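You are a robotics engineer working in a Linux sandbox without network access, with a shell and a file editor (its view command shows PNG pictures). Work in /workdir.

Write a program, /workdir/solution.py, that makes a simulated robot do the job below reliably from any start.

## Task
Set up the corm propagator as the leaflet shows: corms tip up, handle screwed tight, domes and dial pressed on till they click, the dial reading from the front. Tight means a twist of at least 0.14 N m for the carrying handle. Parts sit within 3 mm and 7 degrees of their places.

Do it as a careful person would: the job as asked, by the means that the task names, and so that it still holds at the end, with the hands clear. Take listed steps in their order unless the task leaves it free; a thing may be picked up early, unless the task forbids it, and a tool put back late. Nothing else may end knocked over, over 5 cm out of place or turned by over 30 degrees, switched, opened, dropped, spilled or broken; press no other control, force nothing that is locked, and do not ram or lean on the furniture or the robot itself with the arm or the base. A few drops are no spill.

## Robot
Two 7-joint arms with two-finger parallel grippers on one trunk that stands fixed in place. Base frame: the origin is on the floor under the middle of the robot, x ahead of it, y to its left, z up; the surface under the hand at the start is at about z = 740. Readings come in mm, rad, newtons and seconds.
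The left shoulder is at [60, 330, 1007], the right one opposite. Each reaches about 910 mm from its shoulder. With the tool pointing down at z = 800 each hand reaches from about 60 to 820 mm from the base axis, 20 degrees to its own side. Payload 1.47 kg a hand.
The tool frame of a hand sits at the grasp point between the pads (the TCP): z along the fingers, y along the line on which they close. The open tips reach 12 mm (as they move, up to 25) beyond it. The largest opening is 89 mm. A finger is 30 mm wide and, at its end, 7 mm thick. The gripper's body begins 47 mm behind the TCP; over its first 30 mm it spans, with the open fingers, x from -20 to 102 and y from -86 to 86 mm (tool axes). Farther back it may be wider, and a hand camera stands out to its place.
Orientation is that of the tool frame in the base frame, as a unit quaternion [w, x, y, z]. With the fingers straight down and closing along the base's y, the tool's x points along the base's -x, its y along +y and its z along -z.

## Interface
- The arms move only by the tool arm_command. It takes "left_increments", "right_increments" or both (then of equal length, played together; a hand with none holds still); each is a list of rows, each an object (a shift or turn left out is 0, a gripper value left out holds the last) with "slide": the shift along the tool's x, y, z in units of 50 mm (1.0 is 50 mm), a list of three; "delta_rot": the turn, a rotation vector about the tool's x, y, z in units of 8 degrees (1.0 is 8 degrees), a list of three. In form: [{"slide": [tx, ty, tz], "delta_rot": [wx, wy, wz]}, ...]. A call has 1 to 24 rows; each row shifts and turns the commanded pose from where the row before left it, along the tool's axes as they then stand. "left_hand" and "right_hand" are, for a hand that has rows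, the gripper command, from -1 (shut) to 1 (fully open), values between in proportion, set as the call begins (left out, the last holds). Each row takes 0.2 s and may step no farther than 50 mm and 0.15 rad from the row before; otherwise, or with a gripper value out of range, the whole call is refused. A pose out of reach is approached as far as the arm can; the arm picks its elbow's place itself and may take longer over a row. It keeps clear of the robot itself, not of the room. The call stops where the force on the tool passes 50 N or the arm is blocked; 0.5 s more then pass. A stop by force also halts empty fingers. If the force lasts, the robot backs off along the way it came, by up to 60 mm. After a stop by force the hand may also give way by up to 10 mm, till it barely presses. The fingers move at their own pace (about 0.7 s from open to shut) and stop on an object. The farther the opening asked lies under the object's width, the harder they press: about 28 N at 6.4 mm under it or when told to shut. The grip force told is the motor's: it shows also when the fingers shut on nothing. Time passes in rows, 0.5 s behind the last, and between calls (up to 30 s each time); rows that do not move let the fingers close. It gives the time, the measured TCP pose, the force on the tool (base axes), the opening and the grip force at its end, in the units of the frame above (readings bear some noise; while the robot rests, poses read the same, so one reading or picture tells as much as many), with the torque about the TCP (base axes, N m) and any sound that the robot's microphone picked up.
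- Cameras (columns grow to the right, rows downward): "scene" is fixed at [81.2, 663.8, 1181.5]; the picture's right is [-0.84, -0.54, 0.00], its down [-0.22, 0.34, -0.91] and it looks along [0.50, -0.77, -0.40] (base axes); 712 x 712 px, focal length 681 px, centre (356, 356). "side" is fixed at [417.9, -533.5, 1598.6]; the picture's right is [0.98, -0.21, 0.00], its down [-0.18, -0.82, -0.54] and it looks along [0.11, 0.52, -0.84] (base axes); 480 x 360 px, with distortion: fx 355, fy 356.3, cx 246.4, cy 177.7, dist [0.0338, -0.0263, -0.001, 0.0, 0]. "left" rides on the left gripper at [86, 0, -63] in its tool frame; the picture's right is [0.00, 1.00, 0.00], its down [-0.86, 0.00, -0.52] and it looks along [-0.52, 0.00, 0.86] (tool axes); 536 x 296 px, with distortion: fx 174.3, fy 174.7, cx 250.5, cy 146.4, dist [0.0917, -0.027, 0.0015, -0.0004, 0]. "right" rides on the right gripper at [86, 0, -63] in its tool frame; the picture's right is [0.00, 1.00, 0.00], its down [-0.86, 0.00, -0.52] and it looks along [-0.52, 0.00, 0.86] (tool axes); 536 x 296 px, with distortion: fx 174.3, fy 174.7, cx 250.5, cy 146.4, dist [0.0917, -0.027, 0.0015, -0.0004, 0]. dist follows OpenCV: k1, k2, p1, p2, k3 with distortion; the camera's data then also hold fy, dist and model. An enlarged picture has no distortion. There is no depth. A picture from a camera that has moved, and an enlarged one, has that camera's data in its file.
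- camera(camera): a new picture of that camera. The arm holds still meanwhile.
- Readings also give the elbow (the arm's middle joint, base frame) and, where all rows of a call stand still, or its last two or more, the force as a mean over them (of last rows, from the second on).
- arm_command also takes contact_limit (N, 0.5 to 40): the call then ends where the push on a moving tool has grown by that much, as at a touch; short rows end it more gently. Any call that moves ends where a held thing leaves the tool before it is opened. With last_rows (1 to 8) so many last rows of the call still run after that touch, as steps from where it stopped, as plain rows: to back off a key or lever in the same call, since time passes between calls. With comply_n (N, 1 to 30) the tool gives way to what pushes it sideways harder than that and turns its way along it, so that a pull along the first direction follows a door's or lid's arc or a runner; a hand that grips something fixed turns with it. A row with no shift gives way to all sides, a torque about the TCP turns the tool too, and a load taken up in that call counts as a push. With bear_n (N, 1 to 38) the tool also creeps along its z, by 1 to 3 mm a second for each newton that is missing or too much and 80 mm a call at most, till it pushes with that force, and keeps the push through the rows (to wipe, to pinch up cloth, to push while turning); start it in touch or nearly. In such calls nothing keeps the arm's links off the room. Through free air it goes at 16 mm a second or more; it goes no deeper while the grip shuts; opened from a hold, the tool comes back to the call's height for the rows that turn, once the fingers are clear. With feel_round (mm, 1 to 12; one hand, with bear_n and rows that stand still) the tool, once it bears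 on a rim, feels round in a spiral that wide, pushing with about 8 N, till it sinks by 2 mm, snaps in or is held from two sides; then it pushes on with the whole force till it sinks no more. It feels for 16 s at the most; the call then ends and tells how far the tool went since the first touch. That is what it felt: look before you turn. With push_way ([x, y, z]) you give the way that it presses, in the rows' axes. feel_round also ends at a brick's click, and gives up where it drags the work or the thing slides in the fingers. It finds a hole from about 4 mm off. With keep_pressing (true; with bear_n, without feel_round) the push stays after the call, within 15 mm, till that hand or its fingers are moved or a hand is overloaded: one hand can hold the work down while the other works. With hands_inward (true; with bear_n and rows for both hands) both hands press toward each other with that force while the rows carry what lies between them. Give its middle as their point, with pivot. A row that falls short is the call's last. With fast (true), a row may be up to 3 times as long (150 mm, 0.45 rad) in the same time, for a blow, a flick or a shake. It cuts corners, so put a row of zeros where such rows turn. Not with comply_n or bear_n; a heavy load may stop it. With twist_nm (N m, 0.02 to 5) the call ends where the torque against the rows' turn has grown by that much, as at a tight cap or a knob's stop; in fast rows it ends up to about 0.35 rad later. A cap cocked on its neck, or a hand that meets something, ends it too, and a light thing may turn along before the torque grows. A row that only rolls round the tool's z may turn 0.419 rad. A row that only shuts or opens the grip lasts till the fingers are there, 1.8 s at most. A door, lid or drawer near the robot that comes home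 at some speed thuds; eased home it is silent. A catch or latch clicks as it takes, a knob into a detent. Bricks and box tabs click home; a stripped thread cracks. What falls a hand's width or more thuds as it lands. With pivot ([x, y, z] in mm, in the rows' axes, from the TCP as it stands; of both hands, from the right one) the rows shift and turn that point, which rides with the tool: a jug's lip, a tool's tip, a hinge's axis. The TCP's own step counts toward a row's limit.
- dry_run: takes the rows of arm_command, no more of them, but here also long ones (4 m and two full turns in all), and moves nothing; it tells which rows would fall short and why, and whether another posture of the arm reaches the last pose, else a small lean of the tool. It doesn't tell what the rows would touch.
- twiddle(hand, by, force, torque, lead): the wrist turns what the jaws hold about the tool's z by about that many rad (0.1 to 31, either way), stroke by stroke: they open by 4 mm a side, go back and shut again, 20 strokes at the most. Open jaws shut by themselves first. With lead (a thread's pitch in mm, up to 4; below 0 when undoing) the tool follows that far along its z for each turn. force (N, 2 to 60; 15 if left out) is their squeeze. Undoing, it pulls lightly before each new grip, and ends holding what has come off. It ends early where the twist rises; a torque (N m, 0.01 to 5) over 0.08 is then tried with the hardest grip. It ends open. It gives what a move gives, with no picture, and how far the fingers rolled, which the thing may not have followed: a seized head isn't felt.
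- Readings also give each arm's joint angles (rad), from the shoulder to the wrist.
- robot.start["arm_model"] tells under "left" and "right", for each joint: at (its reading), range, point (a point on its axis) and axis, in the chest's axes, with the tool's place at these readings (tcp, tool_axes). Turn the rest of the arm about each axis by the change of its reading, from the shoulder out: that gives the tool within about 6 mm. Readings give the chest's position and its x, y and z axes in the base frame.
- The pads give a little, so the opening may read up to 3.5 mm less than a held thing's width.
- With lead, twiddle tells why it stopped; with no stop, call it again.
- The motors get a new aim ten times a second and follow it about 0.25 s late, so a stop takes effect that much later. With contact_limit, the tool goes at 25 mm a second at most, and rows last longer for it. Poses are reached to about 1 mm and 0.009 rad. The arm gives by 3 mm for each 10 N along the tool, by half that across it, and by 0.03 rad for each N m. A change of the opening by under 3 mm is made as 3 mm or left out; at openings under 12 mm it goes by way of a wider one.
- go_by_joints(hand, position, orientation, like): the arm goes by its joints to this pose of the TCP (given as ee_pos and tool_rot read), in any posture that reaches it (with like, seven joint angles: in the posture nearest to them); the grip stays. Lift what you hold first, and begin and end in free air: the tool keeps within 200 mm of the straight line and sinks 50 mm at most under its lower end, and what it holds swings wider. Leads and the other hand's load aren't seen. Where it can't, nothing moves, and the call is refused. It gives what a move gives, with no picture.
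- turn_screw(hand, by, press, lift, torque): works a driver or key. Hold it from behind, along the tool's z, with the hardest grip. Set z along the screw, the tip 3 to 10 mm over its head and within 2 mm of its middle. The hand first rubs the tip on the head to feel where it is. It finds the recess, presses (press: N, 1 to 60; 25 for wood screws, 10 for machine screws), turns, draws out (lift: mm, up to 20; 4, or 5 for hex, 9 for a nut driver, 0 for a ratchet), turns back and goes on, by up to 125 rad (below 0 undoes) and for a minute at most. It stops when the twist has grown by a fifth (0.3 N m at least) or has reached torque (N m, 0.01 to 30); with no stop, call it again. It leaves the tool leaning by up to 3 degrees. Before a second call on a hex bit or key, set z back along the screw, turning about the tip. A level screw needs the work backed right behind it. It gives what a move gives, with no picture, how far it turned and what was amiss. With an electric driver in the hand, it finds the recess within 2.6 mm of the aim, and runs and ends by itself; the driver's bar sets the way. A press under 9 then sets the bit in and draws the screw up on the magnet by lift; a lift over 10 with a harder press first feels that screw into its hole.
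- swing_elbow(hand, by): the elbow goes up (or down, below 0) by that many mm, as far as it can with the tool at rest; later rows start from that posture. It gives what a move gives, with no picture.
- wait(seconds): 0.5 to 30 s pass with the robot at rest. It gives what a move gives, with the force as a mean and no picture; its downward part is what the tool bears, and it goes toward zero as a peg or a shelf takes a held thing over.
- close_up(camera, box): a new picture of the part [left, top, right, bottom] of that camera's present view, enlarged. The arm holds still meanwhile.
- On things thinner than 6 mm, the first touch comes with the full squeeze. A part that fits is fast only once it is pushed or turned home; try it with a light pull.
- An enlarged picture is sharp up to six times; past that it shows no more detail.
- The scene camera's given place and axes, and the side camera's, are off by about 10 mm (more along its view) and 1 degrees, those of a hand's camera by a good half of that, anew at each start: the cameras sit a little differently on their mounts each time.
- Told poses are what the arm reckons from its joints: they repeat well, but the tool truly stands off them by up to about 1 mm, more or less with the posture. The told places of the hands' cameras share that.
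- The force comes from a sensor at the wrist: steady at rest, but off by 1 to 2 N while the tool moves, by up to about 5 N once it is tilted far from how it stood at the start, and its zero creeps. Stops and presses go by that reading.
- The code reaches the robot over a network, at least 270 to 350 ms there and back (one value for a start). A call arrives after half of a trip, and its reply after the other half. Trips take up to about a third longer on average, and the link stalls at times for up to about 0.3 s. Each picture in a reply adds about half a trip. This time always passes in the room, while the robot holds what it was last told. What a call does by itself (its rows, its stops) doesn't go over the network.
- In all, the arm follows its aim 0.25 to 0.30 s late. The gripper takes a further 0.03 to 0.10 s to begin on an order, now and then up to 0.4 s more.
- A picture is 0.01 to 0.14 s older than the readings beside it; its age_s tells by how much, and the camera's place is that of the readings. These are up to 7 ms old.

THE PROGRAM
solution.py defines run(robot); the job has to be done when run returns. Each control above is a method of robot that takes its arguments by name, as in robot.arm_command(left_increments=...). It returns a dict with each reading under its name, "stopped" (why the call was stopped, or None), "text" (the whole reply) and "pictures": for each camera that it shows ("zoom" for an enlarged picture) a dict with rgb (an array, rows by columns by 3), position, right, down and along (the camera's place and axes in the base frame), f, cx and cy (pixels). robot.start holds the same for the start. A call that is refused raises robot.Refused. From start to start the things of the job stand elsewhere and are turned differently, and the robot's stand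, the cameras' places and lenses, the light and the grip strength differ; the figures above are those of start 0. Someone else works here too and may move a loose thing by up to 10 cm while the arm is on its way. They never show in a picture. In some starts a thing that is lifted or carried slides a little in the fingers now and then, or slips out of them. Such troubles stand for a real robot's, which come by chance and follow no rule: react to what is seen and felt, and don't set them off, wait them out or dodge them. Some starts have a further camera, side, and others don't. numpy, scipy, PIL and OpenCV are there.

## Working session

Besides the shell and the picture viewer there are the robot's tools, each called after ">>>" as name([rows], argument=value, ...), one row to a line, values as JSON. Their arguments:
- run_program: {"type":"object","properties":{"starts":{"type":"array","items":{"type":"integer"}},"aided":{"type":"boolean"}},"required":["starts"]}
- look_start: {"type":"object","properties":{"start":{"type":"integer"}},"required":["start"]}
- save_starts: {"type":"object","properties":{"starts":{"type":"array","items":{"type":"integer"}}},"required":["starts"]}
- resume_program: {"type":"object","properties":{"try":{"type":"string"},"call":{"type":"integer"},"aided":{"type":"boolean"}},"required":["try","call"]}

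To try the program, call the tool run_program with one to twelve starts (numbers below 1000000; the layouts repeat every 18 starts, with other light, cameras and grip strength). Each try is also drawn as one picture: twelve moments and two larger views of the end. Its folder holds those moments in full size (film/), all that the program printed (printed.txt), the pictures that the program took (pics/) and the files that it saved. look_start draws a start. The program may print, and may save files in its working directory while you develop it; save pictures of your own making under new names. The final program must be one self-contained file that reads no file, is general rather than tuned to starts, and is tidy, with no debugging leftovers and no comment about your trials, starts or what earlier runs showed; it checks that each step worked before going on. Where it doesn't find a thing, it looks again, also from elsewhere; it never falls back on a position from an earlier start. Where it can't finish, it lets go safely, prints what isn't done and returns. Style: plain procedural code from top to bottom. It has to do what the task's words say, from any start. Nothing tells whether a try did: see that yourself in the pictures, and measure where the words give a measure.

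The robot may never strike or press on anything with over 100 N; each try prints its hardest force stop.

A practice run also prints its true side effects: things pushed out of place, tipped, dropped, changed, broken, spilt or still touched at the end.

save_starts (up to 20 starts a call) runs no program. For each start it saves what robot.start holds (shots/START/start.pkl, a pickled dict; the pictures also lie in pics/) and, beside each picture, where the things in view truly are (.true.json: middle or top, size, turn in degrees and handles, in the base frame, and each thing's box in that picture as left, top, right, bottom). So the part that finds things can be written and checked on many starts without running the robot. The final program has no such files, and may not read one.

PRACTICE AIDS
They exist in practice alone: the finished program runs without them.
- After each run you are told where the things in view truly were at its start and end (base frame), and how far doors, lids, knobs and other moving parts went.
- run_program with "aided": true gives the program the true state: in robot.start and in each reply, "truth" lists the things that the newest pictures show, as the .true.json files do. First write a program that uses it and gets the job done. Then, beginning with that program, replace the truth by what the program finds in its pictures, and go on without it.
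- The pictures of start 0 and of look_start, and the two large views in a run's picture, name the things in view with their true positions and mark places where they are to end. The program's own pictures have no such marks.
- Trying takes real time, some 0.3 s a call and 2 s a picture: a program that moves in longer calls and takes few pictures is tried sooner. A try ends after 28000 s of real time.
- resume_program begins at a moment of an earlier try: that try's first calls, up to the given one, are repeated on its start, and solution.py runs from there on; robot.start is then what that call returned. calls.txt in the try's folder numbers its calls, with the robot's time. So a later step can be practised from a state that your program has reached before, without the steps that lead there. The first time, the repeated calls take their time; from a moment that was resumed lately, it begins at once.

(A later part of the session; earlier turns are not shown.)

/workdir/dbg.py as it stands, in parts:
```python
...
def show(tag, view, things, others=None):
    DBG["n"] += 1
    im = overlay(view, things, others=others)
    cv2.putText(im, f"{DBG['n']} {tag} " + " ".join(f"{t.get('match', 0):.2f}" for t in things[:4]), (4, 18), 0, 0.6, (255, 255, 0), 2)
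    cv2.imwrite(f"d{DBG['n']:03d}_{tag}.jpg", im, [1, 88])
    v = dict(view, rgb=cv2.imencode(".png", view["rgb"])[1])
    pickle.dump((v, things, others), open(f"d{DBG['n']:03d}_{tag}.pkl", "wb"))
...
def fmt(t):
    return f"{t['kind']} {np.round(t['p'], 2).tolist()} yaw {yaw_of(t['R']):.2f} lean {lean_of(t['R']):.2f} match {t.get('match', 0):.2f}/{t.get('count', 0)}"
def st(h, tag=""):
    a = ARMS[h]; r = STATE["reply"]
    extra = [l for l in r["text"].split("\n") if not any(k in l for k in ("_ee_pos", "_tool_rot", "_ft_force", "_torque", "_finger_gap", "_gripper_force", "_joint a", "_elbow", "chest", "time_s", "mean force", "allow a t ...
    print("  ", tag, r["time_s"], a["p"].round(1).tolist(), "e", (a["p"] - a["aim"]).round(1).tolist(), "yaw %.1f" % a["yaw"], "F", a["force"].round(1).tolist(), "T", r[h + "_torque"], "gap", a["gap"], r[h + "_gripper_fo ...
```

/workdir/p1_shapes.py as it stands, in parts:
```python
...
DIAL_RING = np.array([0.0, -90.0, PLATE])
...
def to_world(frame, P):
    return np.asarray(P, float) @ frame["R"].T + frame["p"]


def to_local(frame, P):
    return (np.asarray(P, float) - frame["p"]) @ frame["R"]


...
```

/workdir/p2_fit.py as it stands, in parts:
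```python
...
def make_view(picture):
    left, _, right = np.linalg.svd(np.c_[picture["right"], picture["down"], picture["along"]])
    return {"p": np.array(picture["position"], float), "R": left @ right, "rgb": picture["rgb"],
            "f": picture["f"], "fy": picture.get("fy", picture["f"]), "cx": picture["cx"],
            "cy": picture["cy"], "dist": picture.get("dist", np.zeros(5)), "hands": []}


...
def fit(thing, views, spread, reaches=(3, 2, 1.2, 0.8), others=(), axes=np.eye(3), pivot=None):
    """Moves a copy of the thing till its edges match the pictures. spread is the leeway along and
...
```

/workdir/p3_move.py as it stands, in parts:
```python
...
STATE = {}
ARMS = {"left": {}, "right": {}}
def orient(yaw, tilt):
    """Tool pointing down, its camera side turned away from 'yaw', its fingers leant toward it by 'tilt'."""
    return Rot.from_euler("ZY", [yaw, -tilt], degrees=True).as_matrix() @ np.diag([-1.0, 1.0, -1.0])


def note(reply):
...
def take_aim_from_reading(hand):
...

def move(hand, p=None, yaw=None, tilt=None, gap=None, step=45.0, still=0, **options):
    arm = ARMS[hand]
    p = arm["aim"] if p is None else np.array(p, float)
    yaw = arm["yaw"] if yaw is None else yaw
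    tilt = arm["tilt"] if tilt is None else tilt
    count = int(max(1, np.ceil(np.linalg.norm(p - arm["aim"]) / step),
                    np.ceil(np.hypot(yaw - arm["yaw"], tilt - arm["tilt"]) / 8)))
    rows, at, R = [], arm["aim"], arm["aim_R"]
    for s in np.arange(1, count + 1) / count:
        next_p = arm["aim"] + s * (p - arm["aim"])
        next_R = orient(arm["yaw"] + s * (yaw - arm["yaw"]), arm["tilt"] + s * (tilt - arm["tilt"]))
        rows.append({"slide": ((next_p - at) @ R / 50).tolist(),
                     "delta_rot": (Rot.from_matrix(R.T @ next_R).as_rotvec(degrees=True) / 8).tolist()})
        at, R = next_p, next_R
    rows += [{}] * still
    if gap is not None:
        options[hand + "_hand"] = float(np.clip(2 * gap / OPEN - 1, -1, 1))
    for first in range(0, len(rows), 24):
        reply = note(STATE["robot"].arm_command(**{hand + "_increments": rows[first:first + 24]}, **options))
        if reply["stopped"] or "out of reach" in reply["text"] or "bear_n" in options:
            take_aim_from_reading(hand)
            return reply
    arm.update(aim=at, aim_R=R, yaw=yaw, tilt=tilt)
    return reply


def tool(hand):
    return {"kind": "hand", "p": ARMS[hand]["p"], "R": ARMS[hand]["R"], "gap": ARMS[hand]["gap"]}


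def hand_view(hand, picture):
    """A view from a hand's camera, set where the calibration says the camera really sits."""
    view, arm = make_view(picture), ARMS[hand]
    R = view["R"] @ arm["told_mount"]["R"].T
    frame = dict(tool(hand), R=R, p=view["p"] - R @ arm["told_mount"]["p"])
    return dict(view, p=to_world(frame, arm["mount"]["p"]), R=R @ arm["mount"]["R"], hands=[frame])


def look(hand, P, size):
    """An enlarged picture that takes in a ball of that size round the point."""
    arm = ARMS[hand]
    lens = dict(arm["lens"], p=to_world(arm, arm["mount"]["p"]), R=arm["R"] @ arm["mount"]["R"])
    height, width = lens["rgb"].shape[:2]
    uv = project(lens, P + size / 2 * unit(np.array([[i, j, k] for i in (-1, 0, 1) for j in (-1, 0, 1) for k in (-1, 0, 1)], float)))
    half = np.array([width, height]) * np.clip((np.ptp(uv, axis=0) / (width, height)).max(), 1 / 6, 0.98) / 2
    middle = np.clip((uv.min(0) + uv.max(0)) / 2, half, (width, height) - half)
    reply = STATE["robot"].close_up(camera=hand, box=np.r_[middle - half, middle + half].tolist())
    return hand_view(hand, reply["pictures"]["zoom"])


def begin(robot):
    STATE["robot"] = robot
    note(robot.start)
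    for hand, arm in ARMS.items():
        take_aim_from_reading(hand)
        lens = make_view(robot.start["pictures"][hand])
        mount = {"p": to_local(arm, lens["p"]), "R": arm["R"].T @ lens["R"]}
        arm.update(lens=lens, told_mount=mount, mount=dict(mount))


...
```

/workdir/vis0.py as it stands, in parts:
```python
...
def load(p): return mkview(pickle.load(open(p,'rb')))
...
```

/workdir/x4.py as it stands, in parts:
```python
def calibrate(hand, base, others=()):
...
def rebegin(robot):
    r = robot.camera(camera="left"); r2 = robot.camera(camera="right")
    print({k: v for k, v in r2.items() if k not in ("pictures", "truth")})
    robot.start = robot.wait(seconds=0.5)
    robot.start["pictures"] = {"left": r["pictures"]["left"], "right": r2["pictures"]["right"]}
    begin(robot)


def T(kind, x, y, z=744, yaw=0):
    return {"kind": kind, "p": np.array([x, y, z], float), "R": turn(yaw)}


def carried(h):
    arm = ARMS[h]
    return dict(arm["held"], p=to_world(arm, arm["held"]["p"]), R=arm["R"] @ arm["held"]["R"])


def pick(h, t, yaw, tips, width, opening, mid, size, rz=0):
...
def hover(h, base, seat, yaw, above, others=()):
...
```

View /workdir/v/s.png

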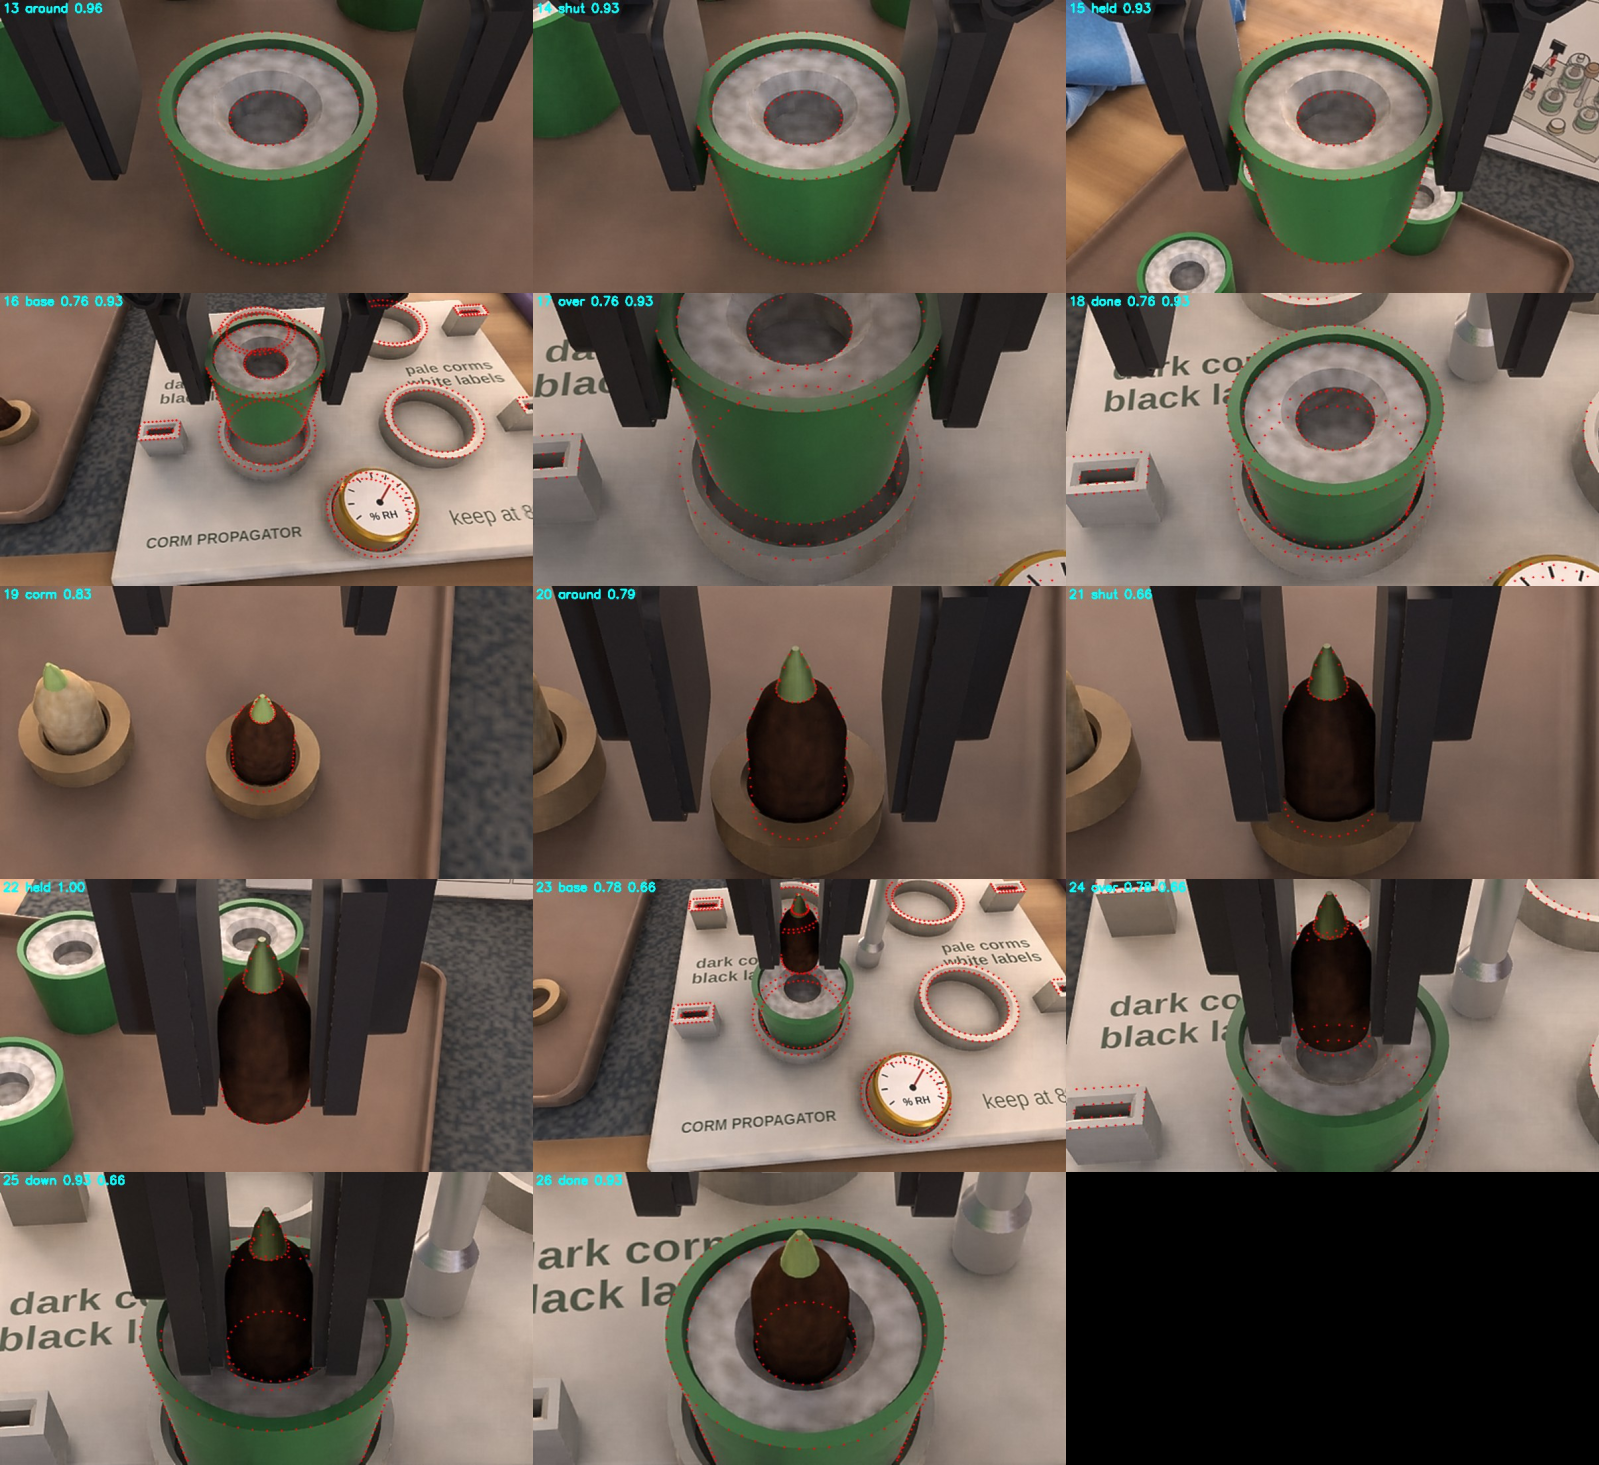

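View /workdir/runs/012_start0/film.png

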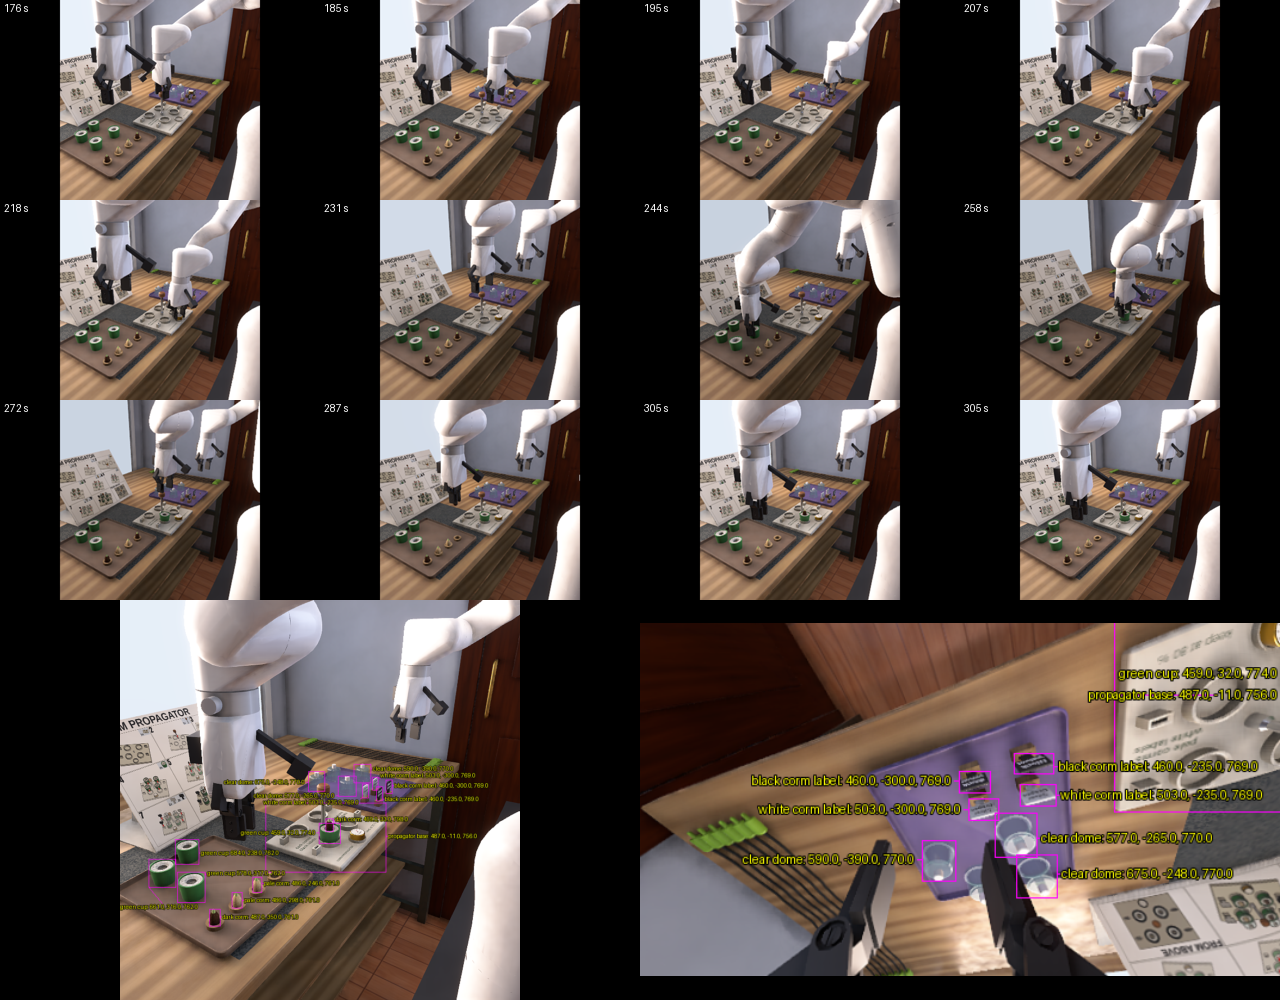

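```bash
cd /workdir && cat > x5.py <<'EOF'


def run(robot):
    begin(robot)
    h = "right"; arm = ARMS[h]
    print(arm["told_mount"]["p"].round(2))
    move(h, [480, -300, 950], -10)
    for yaw in (-10, -70, -130, -190, -250, -10):
        move(h, yaw=yaw)
        for k in range(3):
            a = dict(arm)
            pic = robot.close_up(camera=h, box=[200, 100, 290, 150])["pictures"]["zoom"]
            v = make_view(pic)
            rv = Rot.from_matrix(a["R"].T @ v["R"] @ arm["told_mount"]["R"].T).as_rotvec(degrees=True)
            print(yaw, k, a["p"], STATE["reply"][h + "_tool_rot"], v["p"], to_local(a, v["p"]).round(2), rv.round(2), pic.get("age_s"))
            if k == 0: note(robot.wait(seconds=1))
            if k == 1: move(h, gap=60 if yaw % 20 else 70)
    print({k: v for k, v in pic.items() if k != "rgb"})
EOF
cat p1_shapes.py p2_fit.py dbg.py p3_move.py x5.py > solution.py
```

```text
(no output)
```

>>> run_program(starts=[0], aided=true)

```text
start 0: the program ran to its end; ended at 49 s after 38 calls; force stops 0; side effects: none; picture: runs/013_start0/film.png
truly, at the start (base frame, mm): propagator base middle [578.0, -25.0, 756.0], turned 28.0 degrees; green cup middle [578.0, 317.0, 762.0], turned -90.0 degrees; dark corm middle [487.0, 350.0, 761.0], turned -90.0 degrees; black corm label middle [460.0, -235.0, 769.0], turned -90.0 degrees; green cup middle [578.0, 227.0, 762.0], turned -90.0 degrees; pale corm middle [486.0, 298.0, 761.0], turned -90.0 degrees; white corm label middle [503.0, -235.0, 769.0], turned -90.0 degrees; green cup middle [661.0, 316.0, 762.0], turned -90.0 degrees; dark corm middle [486.0, 194.0, 761.0], turned -90.0 degrees; black corm label middle [460.0, -300.0, 769.0], turned -90.0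 degrees; green cup middle [684.0, 238.0, 762.0], turned -108.0 degrees; pale corm middle [486.0, 246.0, 761.0], turned -90.0 degrees; white corm label middle [503.0, -300.0, 769.0], turned -90.0 degrees; clear dome middle [577.0, -265.0, 770.0], turned -90.0 degrees; clear dome middle [577.0, -355.0, 770.0], turned -90.0 degrees; clear dome middle [675.0, -248.0, 770.0], turned -169.0 degrees
truly, at the end (base frame, mm): propagator base middle [578.0, -25.0, 756.0], turned 28.0 degrees; green cup middle [578.0, 317.0, 762.0], turned -90.0 degrees; dark corm middle [487.0, 350.0, 761.0], turned -90.0 degrees; black corm label middle [460.0, -235.0, 769.0], turned -90.0 degrees; green cup middle [578.0, 227.0, 762.0], turned -90.0 degrees; pale corm middle [486.0, 298.0, 761.0], turned -90.0 degrees; white corm label middle [503.0, -235.0, 769.0], turned -90.0 degrees; green cup middle [661.0, 316.0, 762.0], turned -90.0 degrees; dark corm middle [486.0, 194.0, 761.0], turned -90.0 degrees; black corm label middle [460.0, -300.0, 769.0], turned -90.0 degrees; green cup middle [684.0, 238.0, 762.0], turned -108.0 degrees; pale corm middle [486.0, 246.0, 761.0], turned -90.0 degrees; white corm label middle [503.0, -300.0, 769.0], turned -90.0 degrees; clear dome middle [577.0, -265.0, 770.0], turned -90.0 degrees; clear dome middle [577.0, -355.0, 770.0], turned -90.0 degrees; clear dome middle [675.0, -248.0, 770.0], turned -169.0 degrees
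 0.88 -63.19] [-0.02  0.01 -0.08] 0.028
-10 1 [ 479.5 -300.   949.7] [0.001, 0.087, 0.996, -0.001] [ 393.8 -283.9 1012.8] [ 87.06   0.88 -63.29] [-0.01  0.01 -0.08] 0.03
-10 2 [ 479.5 -300.   949.7] [0.001, 0.087, 0.996, -0.001] [ 393.8 -283.9 1012.8] [ 87.06   0.88 -63.29] [-0.01  0.02 -0.08] 0.053
-70 0 [ 480.3 -300.2  949.9] [-0.001, 0.576, 0.817, 0.0] [ 450.1 -218.  1013.1] [ 87.67  -0.9  -63.06] [-0.    0.09 -0.18] 0.044
-70 1 [ 479.8 -300.3  949.9] [-0.001, 0.575, 0.818, 0.0] [ 450.1 -218.  1013.1] [ 87.6   -0.15 -63.06] [-0.    0.09 -0.06] 0.046
-70 2 [ 479.8 -300.3  949.9] [-0.001, 0.575, 0.818, 0.0] [ 450.1 -218.  1013.1] [ 87.6   -0.15 -63.06] [-0.    0.09 -0.07] 0.035
-130 0 [ 479.8 -300.8  949.8] [-0.001, 0.908, 0.42, -0.002] [ 535.2 -233.3 1012.8] [ 87.13  -1.71 -63.24] [ 0.01  0.19 -0.16] 0.026
-130 1 [ 479.9 -300.3  950.2] [-0.001, 0.907, 0.421, -0.002] [ 535.1 -233.3 1012.9] [ 86.63  -1.31 -62.94] [ 0.01  0.2  -0.04] 0.048
-130 2 [ 479.9 -300.3  950.2] [-0.001, 0.907, 0.421, -0.002] [ 535.1 -233.3 1012.9] [ 86.63  -1.31 -62.94] [ 0.01  0.19 -0.04] 0.034
-190 0 [ 479.8 -300.   950.1] [-0.001, 0.996, -0.091, -0.002] [ 564.5 -314.8 1012.7] [ 85.72  -0.9  -62.96] [ 0.11  0.15 -0.18] 0.035
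-190 1 [ 479.8 -300.   950. ] [-0.001, 0.996, -0.09, -0.002] [ 564.5 -314.8 1012.7] [ 85.72  -0.73 -63.06] [ 0.11  0.15 -0.09] 0.04
-190 2 [ 479.8 -300.   950. ] [-0.001, 0.996, -0.09, -0.002] [ 564.5 -314.8 1012.7] [ 85.72  -0.73 -63.06] [ 0.11  0.15 -0.09] 0.053
-250 0 [ 479.8 -299.9  950.1] [-0.004, 0.819, -0.574, -0.002] [ 508.7 -380.6 1012.3] [ 85.23   0.1  -62.87] [ 0.05  0.09 -0.2 ] 0.047
-250 1 [ 479.7 -299.9  950. ] [-0.004, 0.82, -0.573, -0.002] [ 508.8 -380.5 1012.3] [ 85.2    0.12 -62.97] [ 0.05  0.09 -0.08] 0.042
-250 2 [ 479.7 -299.9  950. ] [-0.004, 0.82, -0.573, -0.002] [ 508.8 -380.5 1012.3] [ 85.2    0.12 -62.97] [ 0.05  0.09 -0.08] 0.055
-10 0 [ 479.9 -300.2  950. ] [0.001, 0.089, 0.996, 0.0] [ 394.2 -284.4 1012.8] [ 87.02   0.37 -62.97] [-0.04  0.05 -0.15] 0.038
-10 1 [ 479.8 -300.3  949.8] [0.001, 0.088, 0.996, 0.0] [ 394.3 -284.2 1012.9] [ 86.87   0.87 -63.27] [-0.04  0.04 -0.02] 0.04
-10 2 [ 479.8 -300.3  949.8] [0.001, 0.088, 0.996, 0.0] [ 394.2 -284.2 1012.9] [ 86.97   0.85 -63.27] [-0.04  0.04 -0.02] 0.052
{'position': array([ 394.2, -284.2, 1012.9]), 'right': array([0.1763, 0.9843, 0.0015]), 'down': array([ 0.841 , -0.1514,  0.5194]), 'along': array([ 0.5115, -0.0903, -0.8545]), 'f': 1030.6, 'cx': 299.7, 'cy': 272.4, 'age_s': 0.052}
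```

```bash
cd /workdir && python3 - <<'EOF'
s=open('p3_move.py').read()
a=s.index('def hand_view'); b=s.index('def look(')
s=s[:a]+'''def hand_view(hand, picture):
    """A view from a hand's camera, set where the calibration says the camera really sits."""
    arm = ARMS[hand]
    return dict(make_view(picture), p=to_world(arm, arm["mount"]["p"]), R=arm["R"] @ arm["mount"]["R"],
                hands=[tool(hand)])


'''+s[b:]
s=s.replace("step=45.0, still=0","step=45.0, still=2")
s=s.replace('''        if reply["stopped"] or "out of reach" in reply["text"] or "bear_n" in options:
''','''        if reply["stopped"] or "out of reach" in reply["text"] or "bear_n" in options or "comply_n" in options:
''')
s=s.replace("arm.update(lens=lens, told_mount=mount, mount=dict(mount))","arm.update(lens=lens, told_mount=mount, mount=dict(mount))")
open('p3_move.py','w').write(s)
s=open('dbg.py').read()
s=s.replace('''r["stopped"], extra)''','''(r["stopped"] or "")[:90], [e[:150] for e in extra if not e.startswith(("stops so far", "stopped in row"))])''')
s+='''def checkpoint(tag, **more):
    pickle.dump((ARMS, more), open(f"cp_{tag}.pkl", "wb")); print("CHECKPOINT", tag, STATE["reply"]["time_s"])
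def restore(robot, path):
    import glob
    arms, more = pickle.load(open(glob.glob("/workdir/runs/" + path)[0], "rb"))
    for h in ARMS: ARMS[h].update(arms[h])
    STATE["robot"] = robot
    note(robot.wait(seconds=0.5))
    return more
'''
open('dbg.py','w').write(s)
s=open('x4.py').read()
a=s.index('def run(robot)')
open('xlib.py','w').write(s[:a].replace('''    print({k: v for k, v in r2.items() if k not in ("pictures", "truth")})\n''',''))
EOF
cat > x6.py <<'EOF'
def run(robot):
    rebegin(robot)
    base = T("base", 502, -11.5, 740, -88)
    handle = T("handle", 502, -11.5, 756)
    h = "right"; arm = ARMS[h]
    move(h, [400, -11, 930], 0, gap=89)
    move(h, [440, -11, 900]); st(h)
    base = calibrate(h, base, [handle])
    pick(h, T("dial", 510, -365), -30, 8.5, 34, 50, 10, 50)
    b = hover(h, base, DIAL_RING, -28, 8, [handle])
    checkpoint("dial", b=b)
    for i in range(14):
        move(h, arm["aim"] - [0, 0, 1], still=2); st(h, f"z {to_local(b, carried(h)['p']).round(1)}")
        if arm["force"][2] > 28: break
    v = look(h, to_world(b, DIAL_RING) + [0, 0, 8], 50); show("pressed", v, [b, carried(h)])
EOF
cat > mk.sh <<'EOF'
cat p1_shapes.py p2_fit.py dbg.py p3_move.py xlib.py $1 > solution.py
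EOF
sh mk.sh x6.py
```

```text
(no output)
```

>>> resume_program(try="010_start0", call=51)

```text
start 0: the program ran to its end; ended at 241 s after 42 calls; force stops 0; side effects: prop meter is still touched; picture: runs/014_start0/film.png
truly, at the start (base frame, mm): propagator base middle [578.0, -25.0, 756.0], turned 28.0 degrees; green cup middle [578.0, 317.0, 762.0], turned -90.0 degrees; dark corm middle [487.0, 350.0, 761.0], turned -90.0 degrees; black corm label middle [460.0, -235.0, 769.0], turned -90.0 degrees; green cup middle [578.0, 227.0, 762.0], turned -90.0 degrees; pale corm middle [486.0, 298.0, 761.0], turned -90.0 degrees; white corm label middle [503.0, -235.0, 769.0], turned -90.0 degrees; green cup middle [661.0, 316.0, 762.0], turned -90.0 degrees; dark corm middle [486.0, 194.0, 761.0], turned -90.0 degrees; black corm label middle [460.0, -300.0, 769.0], turned -90.0 degrees; green cup middle [684.0, 238.0, 762.0], turned -108.0 degrees; pale corm middle [486.0, 246.0, 761.0], turned -90.0 degrees; white corm label middle [503.0, -300.0, 769.0], turned -90.0 degrees; clear dome middle [577.0, -265.0, 770.0], turned -90.0 degrees; clear dome middle [577.0, -355.0, 770.0], turned -90.0 degrees; clear dome middle [675.0, -248.0, 770.0], turned -169.0 degrees
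truly, at the end (base frame, mm): propagator base middle [486.0, -12.0, 756.0], turned -88.0 degrees; green cup middle [578.0, 317.0, 762.0], turned -90.0 degrees; dark corm middle [487.0, 350.0, 761.0], turned -90.0 degrees; black corm label middle [460.0, -235.0, 769.0], turned -90.0 degrees; green cup middle [578.0, 227.0, 762.0], turned -90.0 degrees; pale corm middle [486.0, 298.0, 761.0], turned -90.0 degrees; white corm label middle [503.0, -235.0, 769.0], turned -90.0 degrees; green cup middle [661.0, 316.0, 762.0], turned -90.0 degrees; dark corm middle [486.0, 194.0, 761.0], turned -90.0 degrees; black corm label middle [460.0, -300.0, 769.0], turned -90.0 degrees; green cup middle [684.0, 238.0, 762.0], turned -108.0 degrees; pale corm middle [486.0, 246.0, 761.0], turned -90.0 degrees; white corm label middle [503.0, -300.0, 769.0], turned -90.0 degrees; clear dome middle [577.0, -265.0, 770.0], turned -90.0 degrees; clear dome middle [590.0, -390.0, 770.0], turned -91.0 degrees; clear dome middle [675.0, -248.0, 770.0], turned -169.0 degrees
.0] T [-0.05, -0.05, 0.0] gap 33.6 27.6 j3,7 0.431 -1.752  []
base [502.35, -11.31, 740.04] yaw -88.15 lean 0.16 match 0.86/390
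   over 218.4 [411.9, -13.8, 795.3] e [0.0, 0.5, -0.3] yaw -28.0 F [0.1, 0.0, 0.1] T [-0.01, 0.0, 0.0] gap 33.6 28.5 j3,7 0.422 -1.737  []
CHECKPOINT dial 218.4
   z [ -0.5 -89.9  23.7] 220.5 [411.9, -13.8, 795.3] e [0.0, 0.5, 0.7] yaw -28.0 F [-0.1, 0.2, -0.1] T [-0.04, -0.03, 0.0] gap 33.6 27.6 j3,7 0.422 -1.737  []
   z [ -0.4 -90.   22.4] 222.0 [411.8, -13.9, 794.0] e [-0.1, 0.4, 0.4] yaw -28.0 F [-0.1, 0.4, -0.1] T [-0.07, -0.03, 0.0] gap 33.6 27.8 j3,7 0.421 -1.735  []
   z [ -0.5 -90.   21.3] 223.6 [411.8, -13.8, 792.9] e [-0.1, 0.5, 0.3] yaw -28.0 F [-0.1, 0.4, 0.0] T [-0.06, -0.02, -0.01] gap 33.6 28.4 j3,7 0.421 -1.733  []
   z [ -0.4 -89.7  20.9] 225.1 [412.1, -13.9, 792.5] e [0.2, 0.4, 0.9] yaw -28.0 F [0.7, 0.1, 1.2] T [-0.04, -0.06, -0.01] gap 33.6 28.2 j3,7 0.419 -1.731  []
   z [ -0.1 -89.3  19.1] 226.6 [412.6, -14.1, 790.7] e [0.7, 0.2, 0.1] yaw -28.0 F [0.9, 0.0, 0.2] T [-0.05, -0.1, 0.0] gap 33.6 27.7 j3,7 0.417 -1.73  []
   z [ -0.1 -89.1  17.9] 228.1 [412.8, -14.1, 789.5] e [0.9, 0.2, -0.1] yaw -28.0 F [0.5, 0.0, 0.1] T [-0.02, -0.03, 0.0] gap 33.6 27.7 j3,7 0.415 -1.73  []
   z [ -0.3 -88.8  17.7] 229.6 [413.0, -14.0, 789.3] e [1.1, 0.3, 0.7] yaw -28.0 F [-0.1, 0.0, 2.6] T [-0.01, -0.04, 0.0] gap 33.6 28.2 j3,7 0.415 -1.73  []
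   z [ -0.2 -89.   17.7] 231.1 [412.8, -14.1, 789.3] e [0.9, 0.2, 1.7] yaw -28.0 F [0.4, 0.3, 4.5] T [0.0, -0.04, -0.01] gap 33.6 27.5 j3,7 0.415 -1.728  []
   z [ -0.2 -89.   17.6] 232.6 [412.8, -14.1, 789.2] e [0.9, 0.2, 2.6] yaw -28.0 F [0.3, 0.1, 4.4] T [0.02, -0.04, 0.0] gap 33.6 27.8 j3,7 0.415 -1.728  []
   z [ -0.5 -88.4  17.6] 234.2 [413.3, -13.8, 789.2] e [1.4, 0.5, 3.6] yaw -28.0 F [-1.0, -1.0, 6.8] T [-0.01, -0.03, 0.0] gap 33.6 27.7 j3,7 0.415 -1.728  []
   z [ -0.5 -88.6  17.4] 235.8 [413.1, -13.8, 789.0] e [1.2, 0.5, 4.4] yaw -28.0 F [-0.7, -1.4, 8.6] T [0.02, 0.02, 0.0] gap 33.6 28.0 j3,7 0.415 -1.728  []
   z [ -0.5 -88.5  17.3] 237.3 [413.2, -13.8, 788.9] e [1.3, 0.5, 5.3] yaw -28.0 F [-1.6, -2.0, 10.9] T [0.0, 0.0, 0.0] gap 33.6 28.0 j3,7 0.415 -1.728  []
   z [ -0.5 -88.4  17.2] 238.8 [413.3, -13.8, 788.8] e [1.4, 0.5, 6.2] yaw -28.0 F [-2.2, -2.7, 13.1] T [-0.04, 0.05, 0.0] gap 33.6 27.6 j3,7 0.415 -1.728  []
   z [ -0.6 -88.5  17.1] 240.3 [413.3, -13.7, 788.7] e [1.4, 0.6, 7.1] yaw -28.0 F [-3.1, -3.4, 15.3] T [-0.07, 0.07, 0.0] gap 33.6 27.9 j3,7 0.415 -1.726  []
```

```bash
cd /workdir && grep -n "218\.[0-9]\|219\.[0-9]" runs/014_start0/calls.txt; head -12 runs/014_start0/printed.txt | cut -c1-200; cat > x6.py <<'EOF'
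def run(robot):
    b = restore(robot, "014*/cp_dial.pkl")["b"]
    h = "right"; arm = ARMS[h]
    move(h, arm["aim"] - [0, 0, 12], contact_limit=4, step=1); st(h, f"z {to_local(b, carried(h)['p']).round(1)}")
    move(h, arm["aim"] - [0, 0, 14], contact_limit=26, step=1); st(h, f"z {to_local(b, carried(h)['p']).round(1)}")
    v = look(h, to_world(b, DIAL_RING) + [0, 0, 8], 50); show("pressed", v, [b, carried(h)])
    move(h, gap=44); st(h)
    move(h, arm["aim"] + [0, 0, 40]); st(h)
    for yaw in (-28, -80, -10):
        move(h, yaw=yaw)
        v = look(h, to_world(b, DIAL_RING) + [0, 0, 8], 170)
        b = fit(b, [v], (2, 2, 2, .2, .2, 1), others=[T("handle", *b["p"][:2], 756), T("dial", *to_world(b, DIAL_RING))]); print(fmt(b))
        v = look(h, to_world(b, DIAL_RING) + [0, 0, 8], 50)
        t = fit(dict(kind="dial", p=to_world(b, DIAL_RING), R=b["R"]), [v], (2, 2, 2, 0, 0, 0)); show("done", v, [b, t]); print(to_local(b, t["p"]))
EOF
sh mk.sh x6.py
```

```text
77:77 218.4 s arm_command
78:78 218.7 s close_up
    185.8 [439.8, -10.7, 899.1] e [-0.2, 0.3, -0.9] yaw 0.0 F [0.0, 0.2, 0.2] T [-0.03, -0.02, 0.0] gap 88.8 0.1 j3,7 0.438 -2.358  []
right [ 91.07   0.51 -63.01] [ 4.01  1.33 -0.04] base [501.92, -10.86, 740.09] yaw -88.15 lean 0.00 match 0.94/350
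    193.1 [508.7, -364.9, 843.9] e [-1.3, 0.1, -0.1] yaw -30.0 F [-0.1, 0.1, 0.3] T [-0.01, -0.03, 0.0] gap 49.9 0.0 j3,7 0.033 -2.672  []
dial [511.24, -368.24, 744.05] yaw 0.00 lean 0.00 match 0.95/134
    200.1 [510.8, -368.4, 776.1] e [-0.4, -0.2, -0.9] yaw -30.0 F [-0.1, 0.5, 0.3] T [-0.08, -0.02, 0.0] gap 49.9 0.1 j3,7 0.03 -2.667  []
dial [511.66, -368.46, 744.46] yaw 0.00 lean 0.00 match 0.97/135 [-3.000e-02  4.400e-01  3.165e+01]
   shut 202.6 [511.1, -368.7, 776.4] e [-0.1, -0.5, -0.6] yaw -30.0 F [0.0, 0.2, 0.4] T [-0.03, -0.01, 0.0] gap 33.6 27.9 j3,7 0.035 -2.679  []
dial [511.69, -368.73, 744.79] yaw 0.00 lean 0.00 match 0.88/113 [ 0.05  0.24 31.62]
   lift 207.5 [510.5, -368.6, 929.2] e [-0.7, -0.4, -0.8] yaw -30.0 F [-0.1, 0.0, 0.0] T [0.0, -0.02, 0.0] gap 33.6 27.3 j3,7 0.047 -2.691  []
dial [509.94, -368.47, 898.6] yaw -0.01 lean 1.36 match 0.95/112 [ 1.21 -0.09 30.58]
    213.2 [412.2, -14.1, 806.3] e [0.8, -0.3, -1.4] yaw -28.0 F [-0.3, 0.3, 0.0] T [-0.05, -0.05, 0.0] gap 33.6 27.6 j3,7 0.431 -1.752  []
base [502.35, -11.31, 740.04] yaw -88.15 lean 0.16 match 0.86/390
```

>>> resume_program(try="014_start0", call=78)

```text
start 0: the program ran to its end; ended at 242 s after 15 calls; force stops 0; side effects: none; picture: runs/015_start0/film.png
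truly, at the start (base frame, mm): propagator base middle [578.0, -25.0, 756.0], turned 28.0 degrees; green cup middle [578.0, 317.0, 762.0], turned -90.0 degrees; dark corm middle [487.0, 350.0, 761.0], turned -90.0 degrees; black corm label middle [460.0, -235.0, 769.0], turned -90.0 degrees; green cup middle [578.0, 227.0, 762.0], turned -90.0 degrees; pale corm middle [486.0, 298.0, 761.0], turned -90.0 degrees; white corm label middle [503.0, -235.0, 769.0], turned -90.0 degrees; green cup middle [661.0, 316.0, 762.0], turned -90.0 degrees; dark corm middle [486.0, 194.0, 761.0], turned -90.0 degrees; black corm label middle [460.0, -300.0, 769.0], turned -90.0 degrees; green cup middle [684.0, 238.0, 762.0], turned -108.0 degrees; pale corm middle [486.0, 246.0, 761.0], turned -90.0 degrees; white corm label middle [503.0, -300.0, 769.0], turned -90.0 degrees; clear dome middle [577.0, -265.0, 770.0], turned -90.0 degrees; clear dome middle [577.0, -355.0, 770.0], turned -90.0 degrees; clear dome middle [675.0, -248.0, 770.0], turned -169.0 degrees
truly, at the end (base frame, mm): propagator base middle [486.0, -12.0, 756.0], turned -88.0 degrees; green cup middle [578.0, 317.0, 762.0], turned -90.0 degrees; dark corm middle [487.0, 350.0, 761.0], turned -90.0 degrees; black corm label middle [460.0, -235.0, 769.0], turned -90.0 degrees; green cup middle [578.0, 227.0, 762.0], turned -90.0 degrees; pale corm middle [486.0, 298.0, 761.0], turned -90.0 degrees; white corm label middle [503.0, -235.0, 769.0], turned -90.0 degrees; green cup middle [661.0, 316.0, 762.0], turned -90.0 degrees; dark corm middle [486.0, 194.0, 761.0], turned -90.0 degrees; black corm label middle [460.0, -300.0, 769.0], turned -90.0 degrees; green cup middle [684.0, 238.0, 762.0], turned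 -108.0 degrees; pale corm middle [486.0, 246.0, 761.0], turned -90.0 degrees; white corm label middle [503.0, -300.0, 769.0], turned -90.0 degrees; clear dome middle [577.0, -265.0, 770.0], turned -90.0 degrees; clear dome middle [590.0, -390.0, 770.0], turned -91.0 degrees; clear dome middle [675.0, -248.0, 770.0], turned -169.0 degrees
   z [ -0.5 -89.5  20.7] 222.5 [412.3, -13.8, 792.3] e [0.0, 0.0, 0.0] yaw -28.4 F [-0.1, 0.4, 0.2] T [-0.06, -0.02, 0.0] gap 33.6 28.2 j3,7 0.419 -1.731 stopped in row 6 (right hand): the force on the tool changed by as much as was asked; the  []
   z [ -0.2 -88.8  16.3] 226.7 [413.0, -14.1, 787.9] e [0.7, -0.3, 9.6] yaw -28.4 F [-5.3, -5.8, 19.6] T [-0.1, 0.18, -0.02] gap 33.6 28.1 j3,7 0.415 -1.726  ['heard: snap']
    229.3 [413.0, -14.2, 787.9] e [0.7, -0.4, 9.6] yaw -28.4 F [0.0, 0.2, 0.5] T [-0.02, -0.02, 0.0] gap 44.5 0.0 j3,7 0.415 -1.726  []
    230.8 [412.3, -14.1, 818.5] e [0.0, -0.3, 0.2] yaw -28.4 F [0.0, 0.2, 0.1] T [-0.03, -0.02, 0.0] gap 44.5 0.1 j3,7 0.449 -1.766  []
base [502.02, -10.92, 740.47] yaw -88.17 lean 0.14 match 0.84/484
[  0.19420977 -89.17549958  16.87202258]
base [501.88, -10.93, 740.32] yaw -88.26 lean 0.14 match 0.93/416
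[  0.64090155 -89.73762828  17.17381769]
base [502.16, -10.94, 740.33] yaw -88.10 lean 0.17 match 0.72/438
[ -0.24009967 -89.33693867  16.92641851]
```

```bash
cd /workdir && cat > x6.py <<'EOF'
def run(robot):
    b = restore(robot, "014*/cp_dial.pkl")["b"]
    h = "right"; arm = ARMS[h]
    move(h, arm["aim"] + [-0.5, 2.2, 0])
    move(h, arm["aim"] - [0, 0, 12], contact_limit=4, step=1); st(h, f"z {to_local(b, carried(h)['p']).round(1)}")
    r = note(robot.arm_command(right_increments=[{}] * 3, bear_n=9, feel_round=4)); st(h, f"z {to_local(b, carried(h)['p']).round(1)}")
    print(r["text"][-500:])
    v = look(h, to_world(b, DIAL_RING) + [0, 0, 8], 50); show("felt", v, [b, carried(h)])
    move(h, arm["aim"] + [0, 0, 1]); st(h)
    move(h, arm["aim"] + [0, 0, 1]); st(h)
    move(h, arm["aim"] + [0, 0, 1]); st(h)
    move(h, arm["aim"] - [0, 0, 16], contact_limit=26, step=1); st(h, f"z {to_local(b, carried(h)['p']).round(1)}")
    for i in range(4):
        move(h, arm["aim"] + [0, 0, 3]); st(h)
EOF
sh mk.sh x6.py
```

```text
(no output)
```

>>> resume_program(try="014_start0", call=78)

```text
start 0: the program ran to its end; ended at 244 s after 13 calls; force stops 0; side effects: prop meter is still touched; picture: runs/016_start0/film.png
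truly, at the start (base frame, mm): propagator base middle [578.0, -25.0, 756.0], turned 28.0 degrees; green cup middle [578.0, 317.0, 762.0], turned -90.0 degrees; dark corm middle [487.0, 350.0, 761.0], turned -90.0 degrees; black corm label middle [460.0, -235.0, 769.0], turned -90.0 degrees; green cup middle [578.0, 227.0, 762.0], turned -90.0 degrees; pale corm middle [486.0, 298.0, 761.0], turned -90.0 degrees; white corm label middle [503.0, -235.0, 769.0], turned -90.0 degrees; green cup middle [661.0, 316.0, 762.0], turned -90.0 degrees; dark corm middle [486.0, 194.0, 761.0], turned -90.0 degrees; black corm label middle [460.0, -300.0, 769.0], turned -90.0 degrees; green cup middle [684.0, 238.0, 762.0], turned -108.0 degrees; pale corm middle [486.0, 246.0, 761.0], turned -90.0 degrees; white corm label middle [503.0, -300.0, 769.0], turned -90.0 degrees; clear dome middle [577.0, -265.0, 770.0], turned -90.0 degrees; clear dome middle [577.0, -355.0, 770.0], turned -90.0 degrees; clear dome middle [675.0, -248.0, 770.0], turned -169.0 degrees
truly, at the end (base frame, mm): propagator base middle [486.0, -12.0, 756.0], turned -88.0 degrees; green cup middle [578.0, 317.0, 762.0], turned -90.0 degrees; dark corm middle [487.0, 350.0, 761.0], turned -90.0 degrees; black corm label middle [460.0, -235.0, 769.0], turned -90.0 degrees; green cup middle [578.0, 227.0, 762.0], turned -90.0 degrees; pale corm middle [486.0, 298.0, 761.0], turned -90.0 degrees; white corm label middle [503.0, -235.0, 769.0], turned -90.0 degrees; green cup middle [661.0, 316.0, 762.0], turned -90.0 degrees; dark corm middle [486.0, 194.0, 761.0], turned -90.0 degrees; black corm label middle [460.0, -300.0, 769.0], turned -90.0 degrees; green cup middle [684.0, 238.0, 762.0], turned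 -108.0 degrees; pale corm middle [486.0, 246.0, 761.0], turned -90.0 degrees; white corm label middle [503.0, -300.0, 769.0], turned -90.0 degrees; clear dome middle [577.0, -265.0, 770.0], turned -90.0 degrees; clear dome middle [590.0, -390.0, 770.0], turned -91.0 degrees; clear dome middle [675.0, -248.0, 770.0], turned -169.0 degrees
   z [ -2.8 -90.1  22.8] 223.6 [411.7, -11.5, 794.4] e [0.0, 0.0, 0.0] yaw -28.4 F [0.0, 0.1, 0.5] T [-0.01, -0.02, 0.0] gap 33.6 28.3 j3,7 0.422 -1.73 stopped in row 5 (right hand): the force on the tool changed by as much as was asked; the  []
   z [ -0.5 -89.3  17.8] 228.5 [412.3, -13.7, 789.4] e [0.6, -2.2, -5.0] yaw -28.4 F [-0.3, -0.7, 1.6] T [-0.02, -0.01, 0.0] gap 33.6 27.9 j3,7 0.417 -1.73 stopped in row 3 (right hand): it sank and bears again, or is held from two sides; the com ['the right tool went since the first touch: [0.4, -2.5, -4.9]']
finger_gap: 33.6
right_gripper_force: 27.9
right_joint angles: [0.318, 0.325, 0.417, 2.232, -0.26, 0.616, -1.73]
right_elbow: [185.0, -265.9, 1268.9]
right joints allow a turn about the tool's z of: [5.76, -1.92]
the right tool went since the first touch: [0.4, -2.5, -4.9]
chest position: [-0.1, -0.0, 1006.9]
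chest axes: [[1.0, 0.0, 0.0], [0.0, 1.0, 0.0], [0.0, 0.0, 1.0]]
stopped in row 3 (right hand): it sank and bears again, or is held from two sides; the commanded pose is now the measured one
    230.7 [412.6, -13.9, 790.3] e [0.9, -2.4, -5.1] yaw -28.4 F [0.0, 0.0, 0.1] T [-0.04, -0.02, -0.01] gap 33.6 27.9 j3,7 0.419 -1.731  []
    232.2 [412.5, -13.8, 791.4] e [0.8, -2.3, -5.0] yaw -28.4 F [-0.2, 0.3, -0.1] T [-0.05, -0.04, -0.01] gap 33.6 27.5 j3,7 0.419 -1.733  []
    233.8 [412.5, -13.7, 792.1] e [0.8, -2.2, -5.3] yaw -28.4 F [-0.1, 0.2, 0.0] T [-0.03, -0.03, -0.01] gap 33.6 28.2 j3,7 0.421 -1.735  []
   z [ -0.1 -89.1  16.1] 237.4 [412.6, -14.1, 787.7] e [0.0, 0.0, 0.0] yaw -27.8 F [-0.9, -1.0, -0.4] T [0.01, -0.03, -0.04] gap 33.6 28.3 j3,7 0.417 -1.728 stopped in row 13 (right hand): the force on the tool changed by as much as was asked; the ['heard: snap']
    238.9 [412.6, -14.2, 788.9] e [0.0, -0.1, -1.8] yaw -27.8 F [0.4, -0.2, -5.4] T [-0.01, 0.11, 0.0] gap 33.6 27.8 j3,7 0.421 -1.735  []
    240.4 [412.3, -13.4, 794.7] e [-0.3, 0.7, 1.0] yaw -27.8 F [0.1, 0.1, 0.0] T [-0.02, 0.0, -0.01] gap 33.6 27.7 j3,7 0.426 -1.737  ['heard: pop']
    242.0 [412.7, -13.4, 797.4] e [0.1, 0.7, 0.7] yaw -27.8 F [-0.1, 0.2, -0.1] T [-0.03, -0.02, -0.01] gap 33.6 27.8 j3,7 0.428 -1.74  []
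    243.5 [412.3, -13.5, 800.3] e [-0.3, 0.6, 0.6] yaw -27.8 F [-0.2, 0.3, -0.1] T [-0.04, -0.05, -0.01] gap 33.6 28.2 j3,7 0.431 -1.745  []
```

```bash
cd /workdir && tail -1 runs/015_start0/calls.txt; cat > x7.py <<'EOF'
def view_from(h, P, yaw, tilt, dist):
    R = orient(yaw, tilt); arm = ARMS[h]
    move(h, np.array(P) - R @ (arm["mount"]["p"] + dist * arm["mount"]["R"][:, 2]), yaw, tilt, still=4)


def run(robot):
    b = restore(robot, "014*/cp_dial.pkl")["b"]
    h = "right"; arm = ARMS[h]
    arm["yaw"] = -10; take_aim_from_reading(h)
    move(h, [400, -11, 950], gap=89)
    handle = T("handle", *b["p"][:2], 756)
    for name, P, size, dist in (("base", b["p"] + [0, 0, 20], 200, 270), ("dial", to_world(b, DIAL_RING) + [0, 0, 10], 50, 240),
            ("handle", b["p"] + [0, 0, 75], 130, 210), ("dome", np.array([577, -265, 770.]), 75, 180), ("label", np.array([460, -235, 770.]), 60, 180)):
        for yaw, tilt in ((0, 0), (0, 30), (-70, 0), (-70, 25), (-140, 0), (-220, 0)):
            if name == "dial" and yaw < -100: continue
            view_from(h, P, yaw, tilt, dist + (60 if tilt and name in ("base", "dial") else 0)); st(h)
            show("m" + name, look(h, P, size), [])
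        move(h, [arm["aim"][0], arm["aim"][1], 960], -20, 0)
    move(h, [430, -330, 950], -20)
    h = "left"; arm = ARMS[h]
    move(h, [440, -11, 950], 0, gap=89)
    move(h, [440, -11, 900]); st(h)
    base = calibrate(h, b, [handle])
    move(h, [440, -11, 960]); st(h)
    for name, P, size, dist in (("cup", np.array([578, 227, 765.]), 65, 170), ("corm", np.array([486, 246, 760.]), 45, 150)):
        for yaw, tilt in ((20, 0), (20, 30), (90, 0), (160, 0), (230, 0)):
            view_from(h, P, yaw, tilt, dist); st(h)
            show("m" + name, look(h, P, size), [])
        move(h, [arm["aim"][0], arm["aim"][1], 960], 20, 0)
    checkpoint("both", b=base)
EOF
sh mk.sh x7.py
```

```text
93 241.8 s close_up
```

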